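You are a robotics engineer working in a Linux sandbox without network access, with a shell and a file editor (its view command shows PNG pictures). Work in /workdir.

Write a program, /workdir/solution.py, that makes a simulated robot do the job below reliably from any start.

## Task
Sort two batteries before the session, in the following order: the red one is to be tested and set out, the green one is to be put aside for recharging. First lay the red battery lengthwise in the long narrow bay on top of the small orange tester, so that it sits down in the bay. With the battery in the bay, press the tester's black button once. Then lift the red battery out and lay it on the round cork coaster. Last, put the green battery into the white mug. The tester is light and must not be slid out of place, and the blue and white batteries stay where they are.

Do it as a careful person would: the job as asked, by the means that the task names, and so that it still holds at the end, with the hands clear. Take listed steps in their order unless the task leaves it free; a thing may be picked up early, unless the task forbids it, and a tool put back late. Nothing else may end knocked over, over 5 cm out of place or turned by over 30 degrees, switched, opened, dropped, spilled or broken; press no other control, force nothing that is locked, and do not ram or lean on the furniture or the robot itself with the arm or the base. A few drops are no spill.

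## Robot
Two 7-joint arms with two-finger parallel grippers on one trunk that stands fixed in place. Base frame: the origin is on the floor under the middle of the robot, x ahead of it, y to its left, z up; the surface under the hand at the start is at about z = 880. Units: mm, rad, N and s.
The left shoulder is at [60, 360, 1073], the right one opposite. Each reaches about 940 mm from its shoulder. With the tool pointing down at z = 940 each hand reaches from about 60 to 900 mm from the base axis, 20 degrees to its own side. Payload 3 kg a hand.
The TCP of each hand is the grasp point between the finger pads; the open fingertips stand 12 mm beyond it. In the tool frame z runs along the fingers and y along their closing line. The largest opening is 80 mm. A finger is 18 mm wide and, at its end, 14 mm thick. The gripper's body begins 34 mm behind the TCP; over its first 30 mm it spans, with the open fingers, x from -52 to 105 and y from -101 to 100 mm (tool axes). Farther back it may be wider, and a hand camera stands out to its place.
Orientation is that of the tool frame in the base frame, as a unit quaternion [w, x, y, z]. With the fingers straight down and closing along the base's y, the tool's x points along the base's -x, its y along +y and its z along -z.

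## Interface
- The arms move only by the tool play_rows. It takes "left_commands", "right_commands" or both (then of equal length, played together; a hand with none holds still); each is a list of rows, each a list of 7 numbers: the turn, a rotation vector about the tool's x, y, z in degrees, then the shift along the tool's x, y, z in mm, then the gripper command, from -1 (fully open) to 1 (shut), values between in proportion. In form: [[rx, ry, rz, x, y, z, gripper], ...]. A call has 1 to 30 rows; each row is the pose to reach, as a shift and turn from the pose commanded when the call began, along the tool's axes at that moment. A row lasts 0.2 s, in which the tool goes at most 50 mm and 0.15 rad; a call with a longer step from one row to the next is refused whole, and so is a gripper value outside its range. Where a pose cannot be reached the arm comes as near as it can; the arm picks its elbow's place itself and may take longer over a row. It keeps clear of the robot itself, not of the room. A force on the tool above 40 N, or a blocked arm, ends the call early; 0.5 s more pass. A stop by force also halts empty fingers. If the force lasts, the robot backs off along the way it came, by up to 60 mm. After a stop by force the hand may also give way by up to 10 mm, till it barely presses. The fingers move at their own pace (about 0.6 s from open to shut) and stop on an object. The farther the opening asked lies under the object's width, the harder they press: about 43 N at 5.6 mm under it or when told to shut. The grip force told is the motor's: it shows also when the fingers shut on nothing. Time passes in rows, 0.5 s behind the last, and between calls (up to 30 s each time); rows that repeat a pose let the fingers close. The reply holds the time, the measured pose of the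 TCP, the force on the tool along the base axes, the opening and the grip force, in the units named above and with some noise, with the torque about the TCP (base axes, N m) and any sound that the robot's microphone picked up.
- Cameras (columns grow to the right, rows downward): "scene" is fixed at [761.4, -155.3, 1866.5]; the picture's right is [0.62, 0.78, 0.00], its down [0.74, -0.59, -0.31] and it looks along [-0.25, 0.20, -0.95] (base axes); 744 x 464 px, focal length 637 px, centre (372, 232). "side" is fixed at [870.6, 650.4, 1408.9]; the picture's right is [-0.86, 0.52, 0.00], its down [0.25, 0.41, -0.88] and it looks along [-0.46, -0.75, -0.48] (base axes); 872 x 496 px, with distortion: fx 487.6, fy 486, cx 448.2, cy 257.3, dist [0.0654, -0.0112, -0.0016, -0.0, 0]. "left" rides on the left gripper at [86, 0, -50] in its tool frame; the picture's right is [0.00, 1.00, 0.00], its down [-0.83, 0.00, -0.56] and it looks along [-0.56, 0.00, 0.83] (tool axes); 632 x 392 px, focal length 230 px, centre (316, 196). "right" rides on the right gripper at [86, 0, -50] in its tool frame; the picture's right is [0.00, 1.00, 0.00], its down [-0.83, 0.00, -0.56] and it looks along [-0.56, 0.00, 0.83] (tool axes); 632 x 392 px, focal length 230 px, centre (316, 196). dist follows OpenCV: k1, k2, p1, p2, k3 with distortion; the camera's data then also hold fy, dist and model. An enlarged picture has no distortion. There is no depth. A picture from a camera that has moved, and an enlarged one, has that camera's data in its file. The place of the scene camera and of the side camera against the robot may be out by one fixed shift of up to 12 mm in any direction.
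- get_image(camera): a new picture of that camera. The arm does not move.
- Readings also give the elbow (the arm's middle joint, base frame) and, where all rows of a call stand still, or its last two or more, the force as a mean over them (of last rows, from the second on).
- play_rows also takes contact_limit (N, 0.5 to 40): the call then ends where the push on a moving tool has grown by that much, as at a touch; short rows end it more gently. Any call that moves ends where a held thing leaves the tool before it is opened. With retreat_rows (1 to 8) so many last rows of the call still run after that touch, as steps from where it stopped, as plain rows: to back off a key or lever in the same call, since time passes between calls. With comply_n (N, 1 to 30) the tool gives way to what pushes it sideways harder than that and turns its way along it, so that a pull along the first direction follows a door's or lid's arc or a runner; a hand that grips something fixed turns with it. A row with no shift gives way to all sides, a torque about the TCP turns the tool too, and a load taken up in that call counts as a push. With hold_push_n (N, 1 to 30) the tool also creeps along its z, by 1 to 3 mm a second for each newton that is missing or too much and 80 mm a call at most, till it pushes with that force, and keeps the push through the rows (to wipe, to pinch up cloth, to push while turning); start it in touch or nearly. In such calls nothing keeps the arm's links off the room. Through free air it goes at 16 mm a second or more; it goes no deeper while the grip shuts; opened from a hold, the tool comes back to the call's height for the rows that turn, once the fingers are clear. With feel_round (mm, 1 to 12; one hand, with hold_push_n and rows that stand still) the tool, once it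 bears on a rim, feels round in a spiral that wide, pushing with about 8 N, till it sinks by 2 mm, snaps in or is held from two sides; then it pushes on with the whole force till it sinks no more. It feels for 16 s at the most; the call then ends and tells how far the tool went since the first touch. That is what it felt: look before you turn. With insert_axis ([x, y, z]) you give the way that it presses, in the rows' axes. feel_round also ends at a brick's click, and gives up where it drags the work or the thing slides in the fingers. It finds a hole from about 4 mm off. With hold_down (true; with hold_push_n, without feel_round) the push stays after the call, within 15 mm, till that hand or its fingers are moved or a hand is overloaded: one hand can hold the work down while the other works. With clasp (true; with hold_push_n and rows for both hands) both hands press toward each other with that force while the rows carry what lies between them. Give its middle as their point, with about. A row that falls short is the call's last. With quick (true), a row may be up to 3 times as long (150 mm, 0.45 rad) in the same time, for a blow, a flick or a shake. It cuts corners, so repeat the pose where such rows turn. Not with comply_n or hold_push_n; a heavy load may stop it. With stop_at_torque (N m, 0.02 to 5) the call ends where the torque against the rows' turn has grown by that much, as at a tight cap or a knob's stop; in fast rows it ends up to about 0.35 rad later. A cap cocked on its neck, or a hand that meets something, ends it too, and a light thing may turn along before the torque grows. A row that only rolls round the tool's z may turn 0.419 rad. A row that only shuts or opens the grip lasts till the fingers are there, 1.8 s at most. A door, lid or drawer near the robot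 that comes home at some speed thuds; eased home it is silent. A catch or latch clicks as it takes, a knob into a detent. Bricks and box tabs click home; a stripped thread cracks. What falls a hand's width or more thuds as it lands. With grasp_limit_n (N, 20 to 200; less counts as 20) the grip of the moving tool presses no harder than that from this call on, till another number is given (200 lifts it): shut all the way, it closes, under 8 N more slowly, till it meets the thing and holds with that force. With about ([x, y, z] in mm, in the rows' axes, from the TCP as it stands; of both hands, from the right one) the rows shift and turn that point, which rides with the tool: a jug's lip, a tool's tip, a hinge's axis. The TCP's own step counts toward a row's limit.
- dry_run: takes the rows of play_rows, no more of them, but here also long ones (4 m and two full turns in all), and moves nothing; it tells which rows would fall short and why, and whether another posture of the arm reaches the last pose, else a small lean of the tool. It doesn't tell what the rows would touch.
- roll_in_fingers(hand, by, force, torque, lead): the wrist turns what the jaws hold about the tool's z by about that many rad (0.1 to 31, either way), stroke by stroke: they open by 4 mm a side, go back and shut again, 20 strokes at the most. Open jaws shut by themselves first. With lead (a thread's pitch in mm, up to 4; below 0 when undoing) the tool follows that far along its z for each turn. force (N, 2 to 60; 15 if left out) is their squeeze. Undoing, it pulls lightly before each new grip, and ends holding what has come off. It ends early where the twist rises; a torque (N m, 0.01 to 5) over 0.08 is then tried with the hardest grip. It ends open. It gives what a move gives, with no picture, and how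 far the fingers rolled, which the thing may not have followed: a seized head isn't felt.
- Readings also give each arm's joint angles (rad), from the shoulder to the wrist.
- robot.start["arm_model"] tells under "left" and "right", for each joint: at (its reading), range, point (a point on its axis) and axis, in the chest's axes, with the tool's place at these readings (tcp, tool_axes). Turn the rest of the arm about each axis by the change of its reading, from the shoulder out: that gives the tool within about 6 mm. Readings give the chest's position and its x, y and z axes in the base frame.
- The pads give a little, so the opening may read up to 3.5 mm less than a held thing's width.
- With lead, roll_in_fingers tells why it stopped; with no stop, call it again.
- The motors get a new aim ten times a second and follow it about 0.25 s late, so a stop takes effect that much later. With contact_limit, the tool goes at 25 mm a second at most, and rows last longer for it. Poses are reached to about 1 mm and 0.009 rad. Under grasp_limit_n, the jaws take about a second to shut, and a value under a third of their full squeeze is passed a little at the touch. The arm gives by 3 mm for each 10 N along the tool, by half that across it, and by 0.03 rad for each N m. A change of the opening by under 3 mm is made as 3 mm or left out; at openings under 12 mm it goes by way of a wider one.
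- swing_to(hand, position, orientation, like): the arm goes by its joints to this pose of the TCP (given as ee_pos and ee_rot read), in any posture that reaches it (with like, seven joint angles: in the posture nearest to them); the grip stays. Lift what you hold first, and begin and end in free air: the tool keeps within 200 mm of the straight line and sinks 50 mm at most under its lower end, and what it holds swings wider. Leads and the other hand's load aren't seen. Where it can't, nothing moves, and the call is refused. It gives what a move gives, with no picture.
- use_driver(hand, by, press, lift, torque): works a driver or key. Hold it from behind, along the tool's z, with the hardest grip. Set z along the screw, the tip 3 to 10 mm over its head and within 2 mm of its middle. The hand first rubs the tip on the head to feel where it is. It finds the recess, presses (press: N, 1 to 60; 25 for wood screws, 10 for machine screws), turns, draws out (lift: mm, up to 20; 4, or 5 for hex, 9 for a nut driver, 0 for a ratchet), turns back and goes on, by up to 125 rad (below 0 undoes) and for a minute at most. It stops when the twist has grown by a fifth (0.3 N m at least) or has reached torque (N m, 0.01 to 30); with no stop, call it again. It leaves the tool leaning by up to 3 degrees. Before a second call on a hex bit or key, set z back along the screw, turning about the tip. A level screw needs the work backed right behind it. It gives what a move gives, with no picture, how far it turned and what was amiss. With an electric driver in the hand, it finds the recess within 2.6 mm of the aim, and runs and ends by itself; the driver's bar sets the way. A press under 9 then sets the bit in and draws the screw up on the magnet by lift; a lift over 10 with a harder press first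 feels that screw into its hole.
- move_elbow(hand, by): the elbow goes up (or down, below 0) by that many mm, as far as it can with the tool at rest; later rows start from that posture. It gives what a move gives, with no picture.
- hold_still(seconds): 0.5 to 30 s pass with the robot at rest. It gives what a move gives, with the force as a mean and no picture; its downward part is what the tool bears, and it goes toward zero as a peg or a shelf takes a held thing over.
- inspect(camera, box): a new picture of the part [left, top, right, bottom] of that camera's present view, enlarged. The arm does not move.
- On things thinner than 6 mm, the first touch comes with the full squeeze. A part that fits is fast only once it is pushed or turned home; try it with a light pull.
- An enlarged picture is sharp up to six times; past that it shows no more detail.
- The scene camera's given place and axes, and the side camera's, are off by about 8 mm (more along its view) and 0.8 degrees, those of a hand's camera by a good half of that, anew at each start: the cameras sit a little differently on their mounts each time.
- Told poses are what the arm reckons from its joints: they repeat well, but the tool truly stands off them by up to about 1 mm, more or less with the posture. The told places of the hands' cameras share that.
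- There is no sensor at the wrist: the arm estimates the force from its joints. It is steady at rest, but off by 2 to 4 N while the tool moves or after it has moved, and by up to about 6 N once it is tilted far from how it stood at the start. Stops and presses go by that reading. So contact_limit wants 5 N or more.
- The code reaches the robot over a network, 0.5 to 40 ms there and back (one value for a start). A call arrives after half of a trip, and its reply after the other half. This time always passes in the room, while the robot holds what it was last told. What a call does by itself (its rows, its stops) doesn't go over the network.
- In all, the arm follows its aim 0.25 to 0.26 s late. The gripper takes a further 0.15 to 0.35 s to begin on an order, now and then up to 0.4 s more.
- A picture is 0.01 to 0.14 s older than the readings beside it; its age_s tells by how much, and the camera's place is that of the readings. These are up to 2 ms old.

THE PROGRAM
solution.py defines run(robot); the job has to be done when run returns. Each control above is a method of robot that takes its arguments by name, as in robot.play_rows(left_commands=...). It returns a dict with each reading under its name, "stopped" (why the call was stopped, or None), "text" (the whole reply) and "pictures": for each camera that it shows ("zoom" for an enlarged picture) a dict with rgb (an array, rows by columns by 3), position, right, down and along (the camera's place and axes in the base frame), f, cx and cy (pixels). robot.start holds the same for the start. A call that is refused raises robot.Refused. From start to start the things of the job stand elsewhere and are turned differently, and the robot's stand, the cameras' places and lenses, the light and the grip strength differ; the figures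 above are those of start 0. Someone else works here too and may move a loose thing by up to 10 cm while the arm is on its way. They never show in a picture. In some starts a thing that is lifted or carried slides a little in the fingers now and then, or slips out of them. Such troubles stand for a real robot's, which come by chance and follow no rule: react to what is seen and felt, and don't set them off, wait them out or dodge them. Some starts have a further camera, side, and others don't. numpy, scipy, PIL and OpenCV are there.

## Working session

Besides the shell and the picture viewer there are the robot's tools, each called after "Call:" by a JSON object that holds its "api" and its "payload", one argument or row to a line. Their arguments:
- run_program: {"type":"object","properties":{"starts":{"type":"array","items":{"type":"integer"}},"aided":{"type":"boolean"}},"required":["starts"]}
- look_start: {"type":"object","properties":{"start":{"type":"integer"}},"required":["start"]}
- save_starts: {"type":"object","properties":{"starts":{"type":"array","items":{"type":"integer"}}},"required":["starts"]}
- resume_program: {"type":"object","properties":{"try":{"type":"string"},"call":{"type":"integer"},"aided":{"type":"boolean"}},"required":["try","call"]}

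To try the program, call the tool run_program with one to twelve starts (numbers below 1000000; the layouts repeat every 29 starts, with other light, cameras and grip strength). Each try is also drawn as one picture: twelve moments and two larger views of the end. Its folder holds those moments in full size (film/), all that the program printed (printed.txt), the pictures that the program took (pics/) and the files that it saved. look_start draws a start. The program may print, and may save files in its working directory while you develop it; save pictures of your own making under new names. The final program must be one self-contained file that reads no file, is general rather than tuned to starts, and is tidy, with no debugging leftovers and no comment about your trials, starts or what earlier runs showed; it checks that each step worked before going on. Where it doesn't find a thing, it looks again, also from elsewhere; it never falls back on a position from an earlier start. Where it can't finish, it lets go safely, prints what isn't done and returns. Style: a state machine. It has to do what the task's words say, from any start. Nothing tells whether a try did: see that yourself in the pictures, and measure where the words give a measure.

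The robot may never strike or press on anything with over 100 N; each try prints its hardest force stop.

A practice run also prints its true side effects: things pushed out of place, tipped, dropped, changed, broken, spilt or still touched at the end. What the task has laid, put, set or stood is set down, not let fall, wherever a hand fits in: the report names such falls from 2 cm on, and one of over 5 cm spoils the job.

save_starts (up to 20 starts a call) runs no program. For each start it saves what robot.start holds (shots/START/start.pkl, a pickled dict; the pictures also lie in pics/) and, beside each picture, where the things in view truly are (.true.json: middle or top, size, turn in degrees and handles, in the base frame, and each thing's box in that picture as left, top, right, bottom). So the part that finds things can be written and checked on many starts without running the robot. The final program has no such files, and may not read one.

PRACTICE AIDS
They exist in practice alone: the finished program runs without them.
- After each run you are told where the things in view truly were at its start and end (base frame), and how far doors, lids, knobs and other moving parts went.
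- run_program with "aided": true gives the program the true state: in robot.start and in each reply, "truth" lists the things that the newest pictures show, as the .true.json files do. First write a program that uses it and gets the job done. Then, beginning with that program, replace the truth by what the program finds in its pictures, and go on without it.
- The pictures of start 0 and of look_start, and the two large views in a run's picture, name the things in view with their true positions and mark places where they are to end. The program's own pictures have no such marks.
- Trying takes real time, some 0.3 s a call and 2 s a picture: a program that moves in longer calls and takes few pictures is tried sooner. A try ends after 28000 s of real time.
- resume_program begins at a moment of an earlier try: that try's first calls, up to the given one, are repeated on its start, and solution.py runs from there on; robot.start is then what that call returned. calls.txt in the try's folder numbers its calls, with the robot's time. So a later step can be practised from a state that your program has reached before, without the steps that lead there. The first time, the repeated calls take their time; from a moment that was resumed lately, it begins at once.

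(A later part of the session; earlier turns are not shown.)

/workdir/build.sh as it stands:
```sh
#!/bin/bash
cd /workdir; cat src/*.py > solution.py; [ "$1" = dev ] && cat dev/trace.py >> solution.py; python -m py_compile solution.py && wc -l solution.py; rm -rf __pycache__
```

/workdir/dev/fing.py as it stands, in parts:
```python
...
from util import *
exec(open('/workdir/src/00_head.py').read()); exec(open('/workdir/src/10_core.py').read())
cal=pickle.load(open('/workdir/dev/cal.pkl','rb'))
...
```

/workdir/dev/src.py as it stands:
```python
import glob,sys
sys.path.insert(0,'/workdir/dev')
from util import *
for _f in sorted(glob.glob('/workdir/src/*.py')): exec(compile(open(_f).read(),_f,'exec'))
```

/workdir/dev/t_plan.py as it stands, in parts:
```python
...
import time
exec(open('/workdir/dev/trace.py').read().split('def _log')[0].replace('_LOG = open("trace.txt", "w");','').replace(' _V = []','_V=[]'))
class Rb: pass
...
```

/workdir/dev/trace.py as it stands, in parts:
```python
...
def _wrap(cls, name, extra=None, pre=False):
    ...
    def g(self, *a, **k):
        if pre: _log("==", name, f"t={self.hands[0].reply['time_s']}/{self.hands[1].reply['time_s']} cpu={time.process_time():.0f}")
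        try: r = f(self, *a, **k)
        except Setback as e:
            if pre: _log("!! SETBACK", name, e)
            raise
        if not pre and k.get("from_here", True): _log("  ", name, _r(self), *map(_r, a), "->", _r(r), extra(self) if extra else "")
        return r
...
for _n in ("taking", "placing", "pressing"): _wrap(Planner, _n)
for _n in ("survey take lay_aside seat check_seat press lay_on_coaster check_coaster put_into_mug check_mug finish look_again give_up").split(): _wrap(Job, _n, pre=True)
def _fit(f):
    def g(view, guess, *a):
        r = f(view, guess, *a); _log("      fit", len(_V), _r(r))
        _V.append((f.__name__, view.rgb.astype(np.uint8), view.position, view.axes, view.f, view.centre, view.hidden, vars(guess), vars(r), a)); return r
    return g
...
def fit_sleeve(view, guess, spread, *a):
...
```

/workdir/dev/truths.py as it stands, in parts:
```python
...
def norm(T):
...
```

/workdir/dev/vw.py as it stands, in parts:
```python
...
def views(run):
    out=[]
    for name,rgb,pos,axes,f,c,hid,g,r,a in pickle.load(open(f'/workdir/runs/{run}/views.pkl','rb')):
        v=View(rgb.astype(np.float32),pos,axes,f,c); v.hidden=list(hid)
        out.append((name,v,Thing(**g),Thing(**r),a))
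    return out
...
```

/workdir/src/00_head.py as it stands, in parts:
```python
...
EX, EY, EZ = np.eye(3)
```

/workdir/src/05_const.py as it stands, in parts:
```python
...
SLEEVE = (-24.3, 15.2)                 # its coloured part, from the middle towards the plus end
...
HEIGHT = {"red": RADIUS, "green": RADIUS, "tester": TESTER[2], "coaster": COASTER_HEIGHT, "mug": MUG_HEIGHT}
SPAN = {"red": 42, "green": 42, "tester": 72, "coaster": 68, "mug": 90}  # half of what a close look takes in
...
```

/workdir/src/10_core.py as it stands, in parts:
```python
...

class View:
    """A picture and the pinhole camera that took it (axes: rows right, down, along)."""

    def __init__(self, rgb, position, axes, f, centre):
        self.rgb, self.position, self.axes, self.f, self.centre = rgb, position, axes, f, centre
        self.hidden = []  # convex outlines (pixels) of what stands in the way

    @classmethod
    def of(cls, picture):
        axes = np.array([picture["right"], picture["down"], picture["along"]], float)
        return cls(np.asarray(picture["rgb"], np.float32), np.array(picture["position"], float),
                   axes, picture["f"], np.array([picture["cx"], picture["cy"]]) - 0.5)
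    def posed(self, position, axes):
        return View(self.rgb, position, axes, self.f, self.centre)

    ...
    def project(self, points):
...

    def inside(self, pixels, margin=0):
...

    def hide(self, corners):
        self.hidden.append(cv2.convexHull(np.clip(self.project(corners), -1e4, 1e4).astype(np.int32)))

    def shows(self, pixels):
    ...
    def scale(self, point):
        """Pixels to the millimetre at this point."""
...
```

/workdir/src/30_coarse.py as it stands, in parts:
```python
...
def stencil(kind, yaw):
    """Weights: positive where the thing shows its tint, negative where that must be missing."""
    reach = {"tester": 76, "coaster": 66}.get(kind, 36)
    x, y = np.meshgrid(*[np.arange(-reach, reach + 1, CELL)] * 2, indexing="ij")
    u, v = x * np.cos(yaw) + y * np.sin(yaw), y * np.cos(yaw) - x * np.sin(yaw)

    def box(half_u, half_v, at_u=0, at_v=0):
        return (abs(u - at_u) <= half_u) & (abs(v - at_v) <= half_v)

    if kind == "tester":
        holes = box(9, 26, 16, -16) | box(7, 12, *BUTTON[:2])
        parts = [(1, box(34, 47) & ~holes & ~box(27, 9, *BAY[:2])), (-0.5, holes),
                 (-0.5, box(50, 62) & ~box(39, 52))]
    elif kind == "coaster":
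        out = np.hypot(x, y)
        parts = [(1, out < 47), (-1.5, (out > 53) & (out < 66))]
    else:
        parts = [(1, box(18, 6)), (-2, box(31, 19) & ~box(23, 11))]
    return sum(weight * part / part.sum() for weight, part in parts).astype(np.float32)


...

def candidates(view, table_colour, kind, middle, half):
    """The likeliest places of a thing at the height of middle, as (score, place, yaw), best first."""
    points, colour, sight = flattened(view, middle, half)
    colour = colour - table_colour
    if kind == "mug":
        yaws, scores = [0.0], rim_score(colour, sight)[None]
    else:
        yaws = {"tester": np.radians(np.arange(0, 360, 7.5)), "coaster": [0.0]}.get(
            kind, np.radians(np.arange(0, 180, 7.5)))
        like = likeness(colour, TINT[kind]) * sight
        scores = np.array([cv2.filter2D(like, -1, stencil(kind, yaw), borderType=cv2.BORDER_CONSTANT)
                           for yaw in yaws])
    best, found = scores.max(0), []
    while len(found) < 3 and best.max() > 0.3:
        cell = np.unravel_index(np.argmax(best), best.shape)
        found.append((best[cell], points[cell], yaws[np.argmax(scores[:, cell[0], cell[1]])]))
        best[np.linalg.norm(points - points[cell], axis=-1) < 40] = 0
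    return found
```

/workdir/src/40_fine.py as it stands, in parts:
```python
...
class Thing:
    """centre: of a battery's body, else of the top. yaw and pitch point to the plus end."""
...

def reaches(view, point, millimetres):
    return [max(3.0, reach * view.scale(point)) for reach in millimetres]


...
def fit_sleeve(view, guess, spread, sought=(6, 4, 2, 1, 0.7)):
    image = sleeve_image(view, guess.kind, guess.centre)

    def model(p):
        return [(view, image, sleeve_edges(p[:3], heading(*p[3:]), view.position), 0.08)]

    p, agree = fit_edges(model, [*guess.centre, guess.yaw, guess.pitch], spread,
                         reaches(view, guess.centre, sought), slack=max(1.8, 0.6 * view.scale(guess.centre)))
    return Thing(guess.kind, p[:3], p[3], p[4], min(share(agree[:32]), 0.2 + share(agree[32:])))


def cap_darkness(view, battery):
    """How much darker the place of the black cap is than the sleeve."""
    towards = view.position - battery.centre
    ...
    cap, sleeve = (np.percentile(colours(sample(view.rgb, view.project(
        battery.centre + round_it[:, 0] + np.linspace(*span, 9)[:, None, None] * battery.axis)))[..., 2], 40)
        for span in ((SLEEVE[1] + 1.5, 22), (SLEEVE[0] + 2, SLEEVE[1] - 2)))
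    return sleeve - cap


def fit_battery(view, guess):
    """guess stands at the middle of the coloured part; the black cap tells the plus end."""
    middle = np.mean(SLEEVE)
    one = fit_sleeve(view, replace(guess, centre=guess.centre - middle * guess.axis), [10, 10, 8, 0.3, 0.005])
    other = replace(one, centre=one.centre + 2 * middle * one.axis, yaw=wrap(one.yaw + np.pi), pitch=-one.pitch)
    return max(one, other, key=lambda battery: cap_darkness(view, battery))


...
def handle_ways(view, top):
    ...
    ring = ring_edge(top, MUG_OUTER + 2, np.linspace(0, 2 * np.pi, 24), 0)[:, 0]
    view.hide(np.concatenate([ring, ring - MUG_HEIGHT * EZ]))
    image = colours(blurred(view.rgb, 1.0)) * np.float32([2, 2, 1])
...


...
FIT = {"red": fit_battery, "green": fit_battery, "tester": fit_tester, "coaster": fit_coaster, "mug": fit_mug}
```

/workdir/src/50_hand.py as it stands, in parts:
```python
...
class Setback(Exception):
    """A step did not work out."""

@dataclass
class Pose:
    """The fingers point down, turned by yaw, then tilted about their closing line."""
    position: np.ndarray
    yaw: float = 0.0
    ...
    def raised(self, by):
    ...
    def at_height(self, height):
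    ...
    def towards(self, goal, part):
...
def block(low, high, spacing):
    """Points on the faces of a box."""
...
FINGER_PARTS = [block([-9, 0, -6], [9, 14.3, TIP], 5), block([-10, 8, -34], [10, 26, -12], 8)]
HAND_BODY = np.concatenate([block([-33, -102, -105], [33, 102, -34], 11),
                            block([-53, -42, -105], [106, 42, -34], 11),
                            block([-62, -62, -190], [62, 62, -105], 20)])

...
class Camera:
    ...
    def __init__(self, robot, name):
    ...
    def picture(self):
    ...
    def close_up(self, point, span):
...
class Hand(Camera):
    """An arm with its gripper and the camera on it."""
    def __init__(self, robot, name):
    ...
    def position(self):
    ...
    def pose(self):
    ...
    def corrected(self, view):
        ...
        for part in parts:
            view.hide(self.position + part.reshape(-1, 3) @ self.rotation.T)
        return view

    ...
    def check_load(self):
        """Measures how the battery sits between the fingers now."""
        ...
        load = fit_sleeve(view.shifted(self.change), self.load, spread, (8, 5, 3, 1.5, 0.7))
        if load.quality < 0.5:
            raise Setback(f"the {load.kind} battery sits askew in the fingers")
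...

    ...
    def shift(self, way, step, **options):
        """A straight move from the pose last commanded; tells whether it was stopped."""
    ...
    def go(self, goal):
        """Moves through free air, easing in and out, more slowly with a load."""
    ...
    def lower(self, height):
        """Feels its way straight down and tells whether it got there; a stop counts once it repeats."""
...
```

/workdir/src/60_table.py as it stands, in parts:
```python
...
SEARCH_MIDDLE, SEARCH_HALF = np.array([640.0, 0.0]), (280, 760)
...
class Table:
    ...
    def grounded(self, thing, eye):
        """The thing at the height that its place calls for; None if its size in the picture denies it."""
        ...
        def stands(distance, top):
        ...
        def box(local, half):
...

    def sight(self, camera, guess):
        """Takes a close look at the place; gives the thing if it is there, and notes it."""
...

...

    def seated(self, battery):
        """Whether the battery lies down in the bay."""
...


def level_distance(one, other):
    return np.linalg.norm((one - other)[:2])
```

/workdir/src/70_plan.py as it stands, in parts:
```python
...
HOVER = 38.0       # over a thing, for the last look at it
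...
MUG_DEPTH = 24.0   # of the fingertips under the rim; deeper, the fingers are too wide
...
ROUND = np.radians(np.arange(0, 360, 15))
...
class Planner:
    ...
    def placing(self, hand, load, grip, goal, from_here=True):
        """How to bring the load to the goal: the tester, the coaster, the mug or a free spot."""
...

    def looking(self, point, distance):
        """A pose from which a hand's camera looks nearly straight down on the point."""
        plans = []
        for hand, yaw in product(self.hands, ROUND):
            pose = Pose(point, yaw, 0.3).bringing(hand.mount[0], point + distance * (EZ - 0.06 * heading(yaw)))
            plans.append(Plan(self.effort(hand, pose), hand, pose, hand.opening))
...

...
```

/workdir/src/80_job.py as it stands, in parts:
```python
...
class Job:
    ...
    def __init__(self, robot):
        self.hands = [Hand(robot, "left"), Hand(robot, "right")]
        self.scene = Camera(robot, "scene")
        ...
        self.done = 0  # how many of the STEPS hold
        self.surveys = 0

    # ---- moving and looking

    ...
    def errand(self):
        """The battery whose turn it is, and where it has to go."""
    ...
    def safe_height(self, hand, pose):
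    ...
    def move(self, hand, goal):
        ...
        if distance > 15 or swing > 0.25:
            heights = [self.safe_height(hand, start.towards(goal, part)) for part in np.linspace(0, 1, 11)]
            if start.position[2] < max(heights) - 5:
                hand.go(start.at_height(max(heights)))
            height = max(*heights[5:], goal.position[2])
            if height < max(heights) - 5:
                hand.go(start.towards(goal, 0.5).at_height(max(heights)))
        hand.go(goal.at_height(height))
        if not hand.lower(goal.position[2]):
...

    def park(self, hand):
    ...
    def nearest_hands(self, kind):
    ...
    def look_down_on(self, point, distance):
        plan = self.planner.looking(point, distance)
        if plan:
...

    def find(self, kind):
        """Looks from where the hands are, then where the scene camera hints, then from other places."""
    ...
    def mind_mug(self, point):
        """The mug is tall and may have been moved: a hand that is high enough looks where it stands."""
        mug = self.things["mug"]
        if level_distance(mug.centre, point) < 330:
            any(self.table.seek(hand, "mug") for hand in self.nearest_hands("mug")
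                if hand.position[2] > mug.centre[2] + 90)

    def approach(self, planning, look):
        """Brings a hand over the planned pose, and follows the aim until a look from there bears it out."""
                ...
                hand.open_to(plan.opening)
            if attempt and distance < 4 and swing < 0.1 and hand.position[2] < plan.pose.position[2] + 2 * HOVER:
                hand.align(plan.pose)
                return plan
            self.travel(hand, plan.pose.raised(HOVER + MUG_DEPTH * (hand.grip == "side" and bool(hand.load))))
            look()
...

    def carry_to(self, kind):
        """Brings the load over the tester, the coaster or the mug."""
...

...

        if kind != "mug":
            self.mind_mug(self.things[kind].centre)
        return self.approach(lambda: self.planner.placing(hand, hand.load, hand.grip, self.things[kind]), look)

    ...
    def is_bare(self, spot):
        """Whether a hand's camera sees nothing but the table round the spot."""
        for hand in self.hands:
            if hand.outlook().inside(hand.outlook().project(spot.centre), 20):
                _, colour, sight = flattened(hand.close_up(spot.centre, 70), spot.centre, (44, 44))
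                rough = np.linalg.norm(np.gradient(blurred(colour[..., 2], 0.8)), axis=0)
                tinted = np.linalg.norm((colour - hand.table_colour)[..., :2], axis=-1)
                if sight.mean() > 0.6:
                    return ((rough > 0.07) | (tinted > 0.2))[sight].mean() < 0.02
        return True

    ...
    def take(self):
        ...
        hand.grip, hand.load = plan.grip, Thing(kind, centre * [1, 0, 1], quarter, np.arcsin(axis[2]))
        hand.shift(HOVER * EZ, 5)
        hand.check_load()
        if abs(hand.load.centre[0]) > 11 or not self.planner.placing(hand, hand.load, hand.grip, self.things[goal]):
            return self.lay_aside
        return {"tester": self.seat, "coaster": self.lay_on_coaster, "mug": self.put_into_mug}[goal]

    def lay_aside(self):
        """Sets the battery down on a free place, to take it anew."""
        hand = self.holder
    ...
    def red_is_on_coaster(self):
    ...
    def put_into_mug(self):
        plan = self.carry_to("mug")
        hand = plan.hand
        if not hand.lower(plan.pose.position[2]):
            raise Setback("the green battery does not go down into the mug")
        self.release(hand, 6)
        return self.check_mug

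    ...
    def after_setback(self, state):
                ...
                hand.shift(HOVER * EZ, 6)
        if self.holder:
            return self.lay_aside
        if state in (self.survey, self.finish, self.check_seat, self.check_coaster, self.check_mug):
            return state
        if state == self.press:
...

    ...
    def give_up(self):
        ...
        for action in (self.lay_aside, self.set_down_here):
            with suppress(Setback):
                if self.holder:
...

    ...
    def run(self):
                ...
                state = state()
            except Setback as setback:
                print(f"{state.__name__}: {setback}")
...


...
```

View /workdir/dev/m.png

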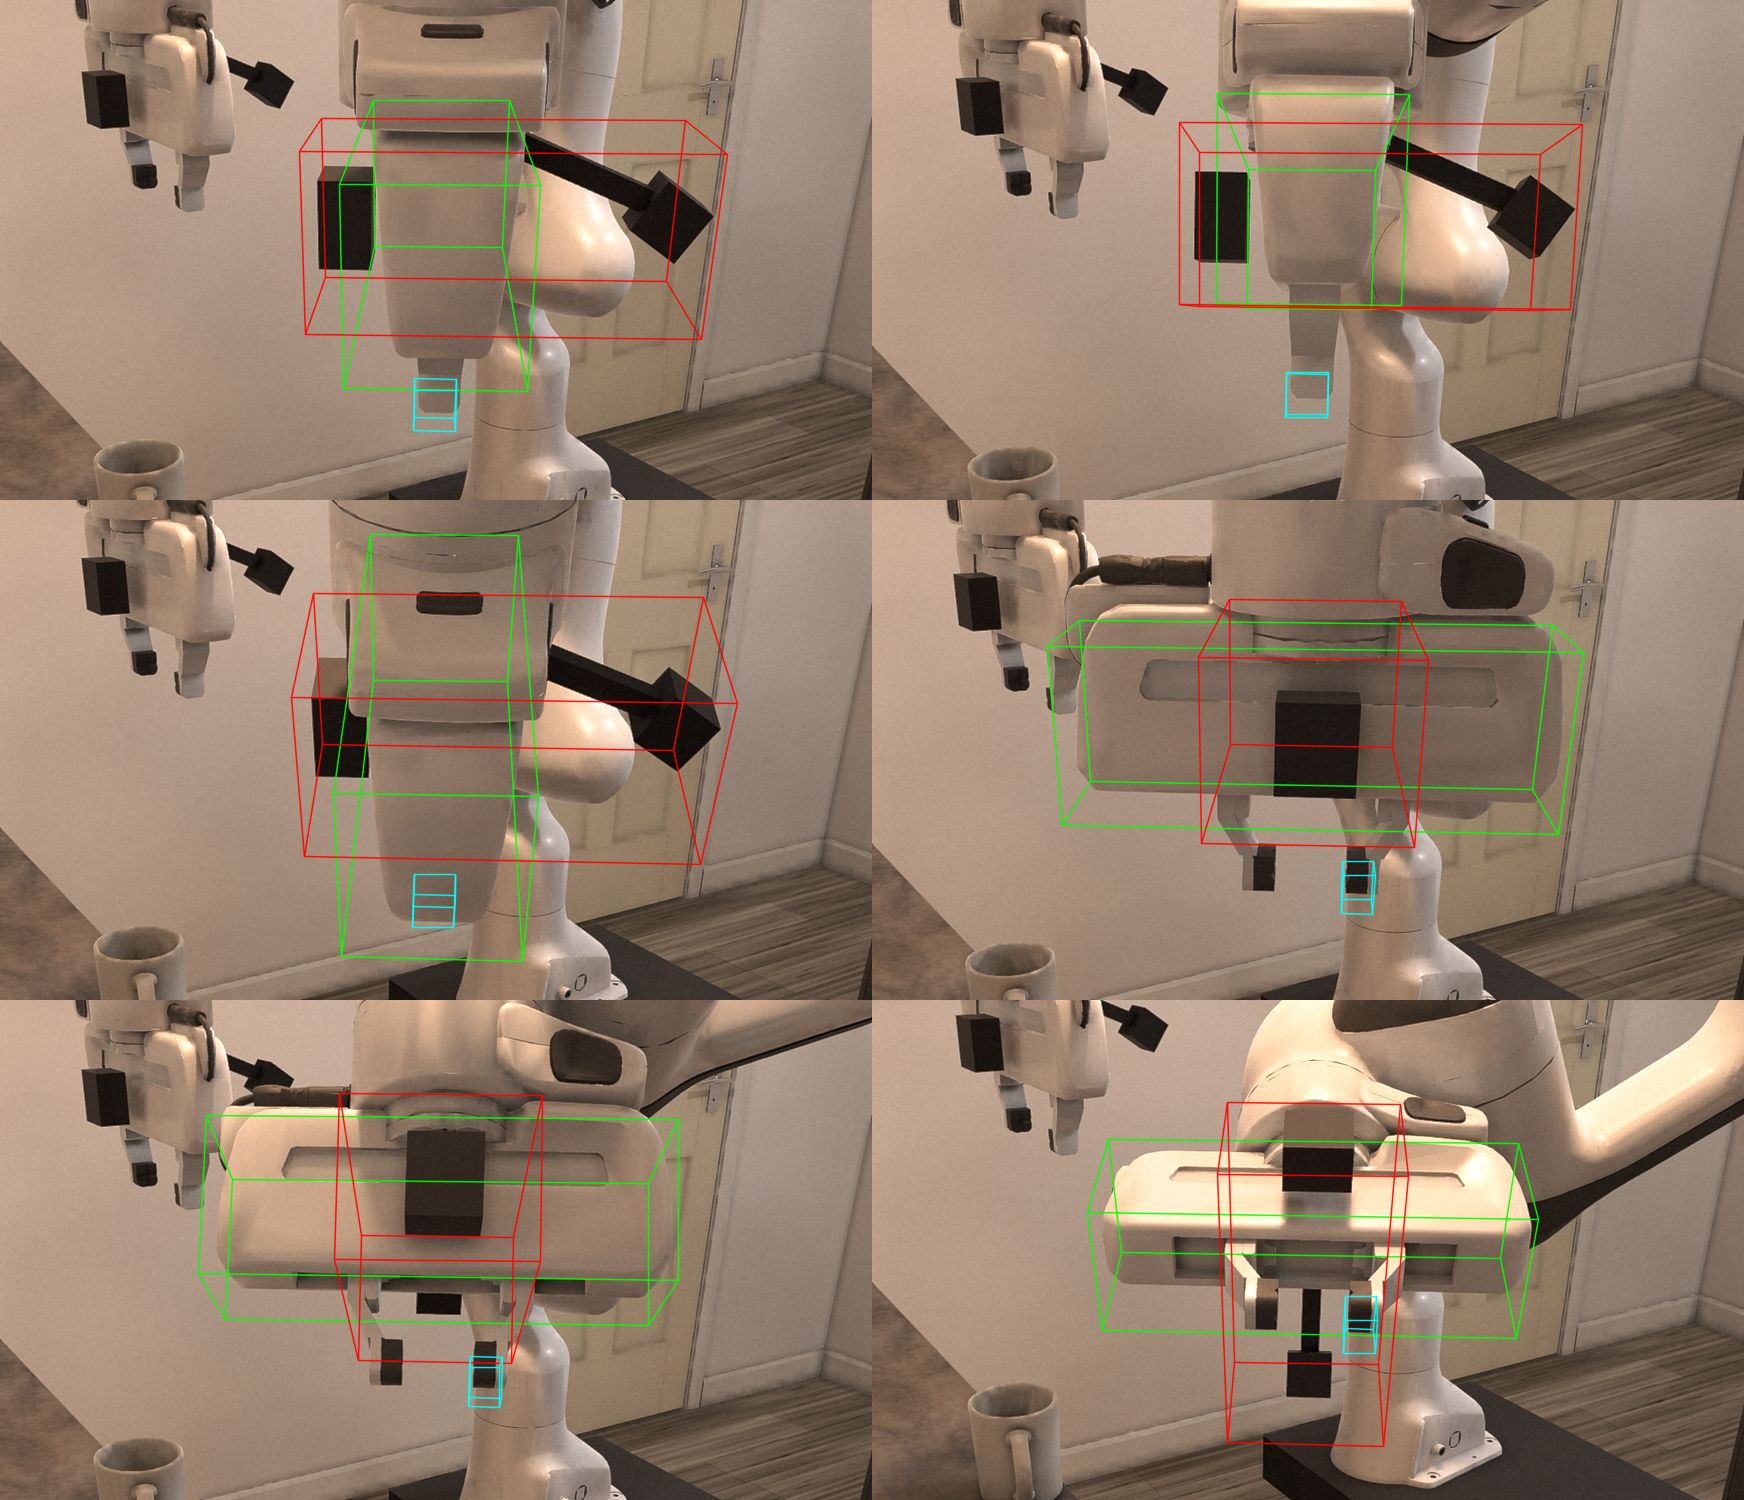

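```bash
cd /workdir && python - <<'EOF'
import re
def sub(f,a,b,n=1):
    s=open(f).read(); assert s.count(a)>=1,(f,a); open(f,'w').write(s.replace(a,b) if n==0 else s.replace(a,b,n))
sub('src/50_hand.py','''HAND_BODY = np.concatenate([block([-33, -102, -105], [33, 102, -34], 11),
                            block([-53, -42, -105], [106, 42, -34], 11),
                            block([-62, -62, -190], [62, 62, -105], 20)])''',
'''HAND_BODY = np.concatenate([block([-26, -102, -60], [26, 102, -34], 10),
                            block([-33, -102, -110], [33, 102, -60], 12),
                            block([-53, -19, -100], [116, 19, -41], 10),  # with the camera
                            block([-50, -102, -190], [50, 102, -110], 20)])''')
EOF
cd dev && python t_plan.py
```

```text
0 l end y93 t0.0 z896 o66  c5.3 | r 0.4 | l end y-90 t0.0 z916 o66 T c7.1 | r side y51 t0.0 z896 o32  c0.6 | 28 0.4
1 l end y156 t0.0 z896 o66  c2.4 | l 0.4 | l end y-90 t0.0 z916 o66 T c6.8 | r side y53 t0.0 z896 o32  c1.4 | 34 0.4
2 l end y-3 t0.0 z896 o66  c0.2 | r 0.6 | l end y-90 t0.0 z916 o66 T c6.9 | r side y69 t0.0 z896 o32  c0.3 | 57 0.4
3 r end y-43 t0.0 z896 o66  c4.7 | r 0.7 | l end y-90 t0.0 z916 o66 T c7.0 | r side y85 t0.0 z896 o32  c0.4 | 31 0.5
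4 l end y-178 t0.0 z896 o66  c1.2 | l 0.3 | l end y-90 t0.0 z916 o66 T c6.6 | r side y-51 t0.0 z896 o32  c0.5 | 55 0.4
5 l end y-29 t0.0 z896 o66  c0.4 | r 0.5 | l end y-90 t0.0 z916 o66 T c6.8 | r side y102 t0.0 z896 o32  c0.7 | 26 0.7
6 l end y-85 t0.0 z896 o66  c0.8 | r 0.4 | l end y-90 t0.0 z916 o66 T c7.0 | r side y25 t0.0 z896 o32  c0.6 | 52 0.4
7 l end y161 t0.0 z896 o66  c1.7 | l 0.5 | l end y-90 t0.0 z916 o66 T c6.9 | r side y-71 t0.0 z896 o32  c0.7 | 40 0.4
8 l end y-163 t0.0 z896 o66  c1.3 | l 0.5 | l end y-90 t0.0 z916 o66 T c6.8 | r side y14 t0.0 z896 o32  c0.2 | 48 0.4
9 l end y-23 t0.0 z896 o66  c0.5 | r 0.6 | l end y-90 t0.0 z916 o66 T c7.1 | r side y68 t0.0 z896 o32  c0.9 | 20 0.5
10 l end y40 t0.0 z896 o66  c0.9 | r 0.6 | l end y-90 t0.0 z916 o66 T c7.1 | r side y-19 t0.0 z896 o32  c0.9 | 24 0.4
11 r end y-10 t0.0 z896 o66  c0.9 | r 0.6 | l end y-90 t0.0 z916 o66 T c7.0 | r side y61 t0.0 z896 o32  c0.8 | 6 0.6
12 l end y-18 t-0.15 z896 o66  c2.6 | l 0.6 | l end y-90 t0.0 z916 o66 T c6.9 | r side y-45 t0.0 z896 o32  c0.5 | 30 0.6
13 l end y76 t0.0 z896 o66  c0.9 | r 0.6 | l end y-90 t0.0 z916 o66 T c7.1 | r side y57 t0.0 z896 o32  c0.3 | 49 0.5
14 l end y46 t0.0 z896 o66  c0.6 | r 0.6 | l end y-90 t0.0 z916 o66 T c7.1 | r side y104 t0.42 z897 o32  c6.3 | 32 0.7
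15 l end y-8 t0.0 z896 o66  c0.3 | l 0.5 | l end y-90 t0.0 z916 o66 T c6.8 | r side y-4 t0.0 z896 o32  c0.3 | 22 0.5
16 l end y-12 t0.0 z896 o66  c0.4 | r 0.5 | l end y-90 t0.0 z916 o66 T c6.8 | r side y-28 t0.0 z896 o32  c0.5 | 28 0.6
17 r end y117 t0.0 z896 o66  c1.3 | l 0.5 | l end y-90 t0.0 z916 o66 T c7.8 | r side y10 t0.0 z896 o32  c0.2 | 40 0.4
18 l end y-160 t0.0 z896 o66  c1.3 | r 0.6 | l end y-90 t0.0 z916 o66 T c7.0 | r side y72 t0.0 z896 o32  c0.5 | 44 0.4
19 l end y-46 t0.0 z896 o66  c2.6 | r 0.5 | l end y-90 t0.0 z916 o66 T c7.1 | r side y70 t0.0 z896 o32  c0.6 | 58 0.4
20 l end y-161 t0.0 z896 o66  c1.0 | l 0.6 | l end y-90 t0.0 z916 o66 T c6.9 | r side y-1 t0.0 z896 o32  c0.3 | 47 0.4
21 l end y-16 t0.0 z896 o66  c0.7 | r 0.6 | l end y-90 t0.0 z916 o66 T c6.9 | r end y117 t-0.3 z897 o66  c18.9 | 32 0.7
22 l end y-109 t0.0 z896 o66  c1.0 | r 0.9 | l end y-90 t0.0 z916 o66 T c7.1 | r side y67 t-0.3 z897 o32  c2.7 | 39 0.4
23 l end y-146 t0.0 z896 o66  c1.1 | r 0.5 | l end y-90 t0.0 z916 o66 T c7.0 | r side y-32 t0.0 z896 o32  c0.3 | 59 0.5
24 l end y-58 t0.0 z896 o66  c2.7 | r 0.6 | l end y-90 t0.0 z916 o66 T c7.0 | r side y35 t0.0 z896 o32  c0.4 | 53 0.4
25 l end y-66 t-0.3 z897 o66  c7.6 | l 0.7 | l end y-90 t0.0 z916 o66 T c7.0 | r side y0 t0.0 z896 o32  c-1.9 | 46 0.4
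26 l end y-98 t0.0 z896 o66  c0.9 | l 0.6 | l end y-90 t0.0 z916 o66 T c8.0 | r side y-37 t0.42 z897 o32  c6.6 | 25 0.5
27 l end y25 t0.0 z896 o66  c1.6 | r 0.6 | l end y-90 t0.0 z916 o66 T c7.0 | r side y98 t0.0 z896 o32  c0.8 | 20 0.4
28 r end y-43 t0.0 z896 o66  c1.3 | l 0.5 | l end y-90 t0.0 z916 o66 T c6.8 | r side y54 t0.0 z896 o32  c0.6 | 57 0.6
```

```bash
cd /workdir && cat > dev/ed.py <<'EOF'
def sub(f,a,b):
    f='/workdir/src/'+f; s=open(f).read(); assert s.count(a)==1,(f,s.count(a),a); open(f,'w').write(s.replace(a,b))
EOF
cd dev && python - <<'EOF'
from ed import sub
# views are not changed by hiding
sub('10_core.py','''    def __init__(self, rgb, position, axes, f, centre):
        self.rgb, self.position, self.axes, self.f, self.centre = rgb, position, axes, f, centre
        self.hidden = []  # convex outlines (pixels) of what stands in the way
''','''    rgb: np.ndarray
    position: np.ndarray
    axes: np.ndarray
    f: float
    centre: np.ndarray
    hidden: tuple = ()  # convex outlines (pixels) of what stands in the way
''')
sub('10_core.py','''class View:
    """A picture and the pinhole camera that took it (axes: rows right, down, along)."""

''','''@dataclass
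class View:
    """A picture and the pinhole camera that took it (axes: rows right, down, along)."""
''')
sub('10_core.py','return View(self.rgb, position, axes, self.f, self.centre)','return replace(self, position=position, axes=axes)')
sub('10_core.py','''    def hide(self, corners):
        self.hidden.append(cv2.convexHull(np.clip(self.project(corners), -1e4, 1e4).astype(np.int32)))
''','''    def behind(self, corners):
        """The view without what a body with these corners hides."""
        outline = cv2.convexHull(np.clip(self.project(corners), -1e4, 1e4).astype(np.int32))
        return replace(self, hidden=(*self.hidden, outline))
''')
sub('40_fine.py','view.hide(np.conc','view = view.behind(np.conc')
sub('50_hand.py','view.hide(self.position','view = view.behind(self.position')
# Thing moves to the core, candidates are Things
s=open('/workdir/src/40_fine.py').read(); i=s.index('@dataclass\nclass Thing'); j=s.index('def reaches')
thing=s[i:j]; open('/workdir/src/40_fine.py','w').write(s[:i]+s[j:])
sub('10_core.py','@dataclass\nclass View:','''def level_distance(one, other):
    return np.linalg.norm((one - other)[:2])


'''+thing+'# ---------------------------------------------------------------- pictures and edges\n\n@dataclass\nclass View:')
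sub('60_table.py','''

def level_distance(one, other):
    return np.linalg.norm((one - other)[:2])
''','')
sub('30_coarse.py','parts = [(1, box(18, 6)), (-2, box(31, 19) & ~box(23, 11))]','''middle = np.mean(SLEEVE)
        parts = [(1, box(18, 6, middle)), (-2, box(31, 19, middle) & ~box(23, 11, middle))]''')
sub('30_coarse.py','.get(kind, 36)','.get(kind, 40)')
sub('30_coarse.py','''def candidates(view, table_colour, kind, middle, half):
    """The likeliest places of a thing at the height of middle, as (score, place, yaw), best first."""''',
'''def candidates(view, table_colour, kind, middle, half, least):
    """The likeliest places of a thing at the height of middle, best first."""''')
sub('30_coarse.py','best.max() > 0.3','best.max() > least')
sub('30_coarse.py','found.append((best[cell], points[cell], yaws[np.argmax(scores[:, cell[0], cell[1]])]))','found.append(Thing(kind, points[cell], yaws[np.argmax(scores[:, cell[0], cell[1]])], quality=best[cell]))')
sub('40_fine.py','''    """guess stands at the middle of the coloured part; the black cap tells the plus end."""
    middle = np.mean(SLEEVE)
    one = fit_sleeve(view, replace(guess, centre=guess.centre - middle * guess.axis), [10, 10, 8, 0.3, 0.005])
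    other = replace(one, centre=one.centre + 2 * middle * one.axis, yaw''','''    """By its coloured part; the black cap tells the plus end."""
    one = fit_sleeve(view, replace(guess, pitch=0.0), [10, 10, 8, 0.3, 0.005])
    other = replace(one, centre=one.centre + sum(SLEEVE) * one.axis, yaw''')
sub('40_fine.py','[..., 2], 40)','[..., 2], 20)')
sub('40_fine.py','max(1.8, 0.6 * view.scale(guess.centre)))\n    return Thing(guess.kind','max(1.8, 1.0 * view.scale(guess.centre)))\n    return Thing(guess.kind')
sub('50_hand.py','load.quality < 0.5','load.quality < 0.4')
s=open('/workdir/src/60_table.py').read(); i=s.index('    def sight'); j=s.index('    def seated')
open('/workdir/src/60_table.py','w').write(s[:i]+'''    def note(self, thing):
        """What two looks tell of the handle of a mug that has not moved is put together."""
        before = self.things.get(thing.kind)
        if before and level_distance(before.centre, thing.centre) < 12:
            thing.handles = tuple(way for way in thing.handles if way in before.handles) or thing.handles
        self.things[thing.kind] = thing
        return thing

    def sight(self, camera, guess):
        """Takes a close look at the place; gives the thing if it is there, and notes it."""
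        kind, outlook = guess.kind, camera.outlook()
        if not outlook.inside(outlook.project(guess.centre), 10):
            return None
        view = camera.close_up(guess.centre, SPAN[kind])
        nearby = candidates(view, camera.table_colour, kind, guess.centre, [SPAN[kind] + 20] * 2, 0.3)
        thing = max((FIT[kind](view, start) for start in (guess, *nearby[:1])), key=lambda fit: fit.quality)
        thing = self.grounded(thing, view.position) if thing.quality > 0.6 else None
        return thing and self.note(thing)

    def seek(self, camera, kind):
        """Looks for the thing where it was, then all over what the camera sees."""
        def guesses():
            if kind in self.things:
                yield self.things[kind]
            middle = np.array([*SEARCH_MIDDLE, self.height + HEIGHT[kind]])
            yield from candidates(camera.picture(), camera.table_colour, kind, middle, SEARCH_HALF, 0.42)

        return next(filter(None, (self.sight(camera, guess) for guess in guesses())), None)

'''+s[j:])
# planner: looking by given hands
sub('70_plan.py','def looking(self, point, distance):','def looking(self, hands, point, distance):')
sub('70_plan.py','for hand, yaw in product(self.hands, ROUND):\n            pose = Pose(point, yaw, 0.3)','for hand, yaw in product(hands, ROUND):\n            pose = Pose(point, yaw, 0.3)')
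# job
sub('80_job.py','''            heights = [self.safe_height(hand, start.towards(goal, part)) for part in np.linspace(0, 1, 11)]
            if start.position[2] < max(heights) - 5:
                hand.go(start.at_height(max(heights)))
            height = max(*heights[5:], goal.position[2])
            if height < max(heights) - 5:
                hand.go(start.towards(goal, 0.5).at_height(max(heights)))
''','''            safe = max(self.safe_height(hand, start.towards(goal, part)) for part in np.linspace(0, 1, 11))
            if start.position[2] < safe - 5:
                hand.go(start.at_height(safe))
            height = max(safe, goal.position[2])
''')
sub('80_job.py','plan = self.planner.looking(point, distance)','plan = self.planner.looking([self.holder] if self.holder else self.hands, point, distance)')
sub('80_job.py','''        """The mug is tall and may have been moved: a hand that is high enough looks where it stands."""
        mug = self.things["mug"]
        if level_distance(mug.centre, point) < 330:
            any(self.table.seek(hand, "mug") for hand in self.nearest_hands("mug")
                if hand.position[2] > mug.centre[2] + 90)

    def approach(self, planning, look):''','''        """The mug is tall and may have been moved: before work beside it, a hand looks at it from above."""
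        mug = self.things["mug"]
        if level_distance(mug.centre, point) < 230:
            self.look_down_on(mug.centre, 190)
            self.find("mug")

    def approach(self, planning, look, hover=HOVER):''')
sub('80_job.py','plan.pose.position[2] + 2 * HOVER:','plan.pose.position[2] + 2 * hover:')
sub('80_job.py','plan.pose.raised(HOVER + MUG_DEPTH * (hand.grip == "side" and bool(hand.load))))','plan.pose.raised(hover))')
sub('80_job.py','def carry_to(self, kind):','def carry_to(self, kind, hover=HOVER):')
sub('80_job.py','''        if kind != "mug":
            self.mind_mug(self.things[kind].centre)
        return self.approach(lambda: self.planner.placing(hand, hand.load, hand.grip, self.things[kind]), look)''',
'''        return self.approach(lambda: self.planner.placing(hand, hand.load, hand.grip, self.things[kind]), look, hover)''')
sub('80_job.py','''        hand.shift(HOVER * EZ, 5)
        hand.check_load()
        if abs''','''        hand.shift(HOVER * EZ, 5)
        self.hitches = 0
        return self.check_grip

    def check_grip(self):
        hand, goal = self.holder, self.errand[1]
        hand.check_load()
        if abs''')
sub('80_job.py','        self.surveys = 0\n','        self.surveys = 0\n        self.hitches = 0  # setbacks since the battery was taken\n')
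sub('80_job.py','''        plan = self.carry_to("mug")
        hand = plan.hand
        if not hand.lower(plan.pose.position[2]):
            raise Setback("the green battery does not go down into the mug")
''','''        plan = self.carry_to("mug", HOVER + MUG_DEPTH)
        hand, aim = plan.hand, self.things["mug"]
        if not hand.lower(plan.pose.position[2]):
            raise Setback("the green battery does not go down into the mug")
        mug = self.table.sight(hand, aim)
        if not mug or level_distance(mug.centre, aim.centre) > 7:
            raise Setback("the mug's rim is not round the green battery")
''')
sub('80_job.py','''        for hand in self.hands:
            self.park(hand)
        if self.red_is_on_coaster():
            return None
        self.done = 2
        return self.take
''','''        if not self.red_is_on_coaster():
            self.done = 2
            return self.take
        for hand in self.hands:
            self.park(hand)
        return None
''')
sub('80_job.py','''        if self.holder:
            return self.lay_aside
        if state in''','''        if self.holder:
            self.hitches += 1
            return self.check_grip if self.hitches < 2 else self.lay_aside
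        if state in''')
sub('80_job.py','''        self.hands = [Hand(robot, "left")''','''        self.troubles = (Setback, robot.Refused)
        self.hands = [Hand(robot, "left")''')
s=open('/workdir/src/80_job.py').read().replace('suppress(Setback)','suppress(*self.troubles)').replace('except Setback as','except self.troubles as'); open('/workdir/src/80_job.py','w').write(s)
EOF
sed -i 's/"survey take lay_aside/"survey take check_grip lay_aside/' trace.py
python - <<'EOF'
s=open('/workdir/dev/trace.py').read()
s=s.replace('''f"t={self.hands[0].reply['time_s']}/{self.hands[1].reply['time_s']} cpu''','''f"t={max(h.reply['time_s'] for h in self.hands)} cpu''')
s=s.replace('''_V.append((f.__name__, view.rgb.astype(np.uint8),''','''_V.append((f.__name__, _J(view.rgb),''')
s=s.replace('def _fit(f):','''_JC = {}
def _J(rgb):
    if _JC.get("k") is not rgb: _JC.update(k=rgb, v=rgb.astype(np.uint8))
    return _JC["v"]
def _fit(f):''')
open('/workdir/dev/trace.py','w').write(s)
EOF
sed -i 's/v=View(rgb.astype(np.float32),pos,axes,f,c); v.hidden=list(hid)/v=View(rgb.astype(np.float32),pos,axes,f,c,tuple(hid))/' vw.py
cd .. && ./build.sh dev && df -h /workdir | tail -1 && du -sh runs/007_start1
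```

```text
1376 solution.py
/dev/vda        252G  2.1G   80G   3% /
59M	runs/007_start1
```

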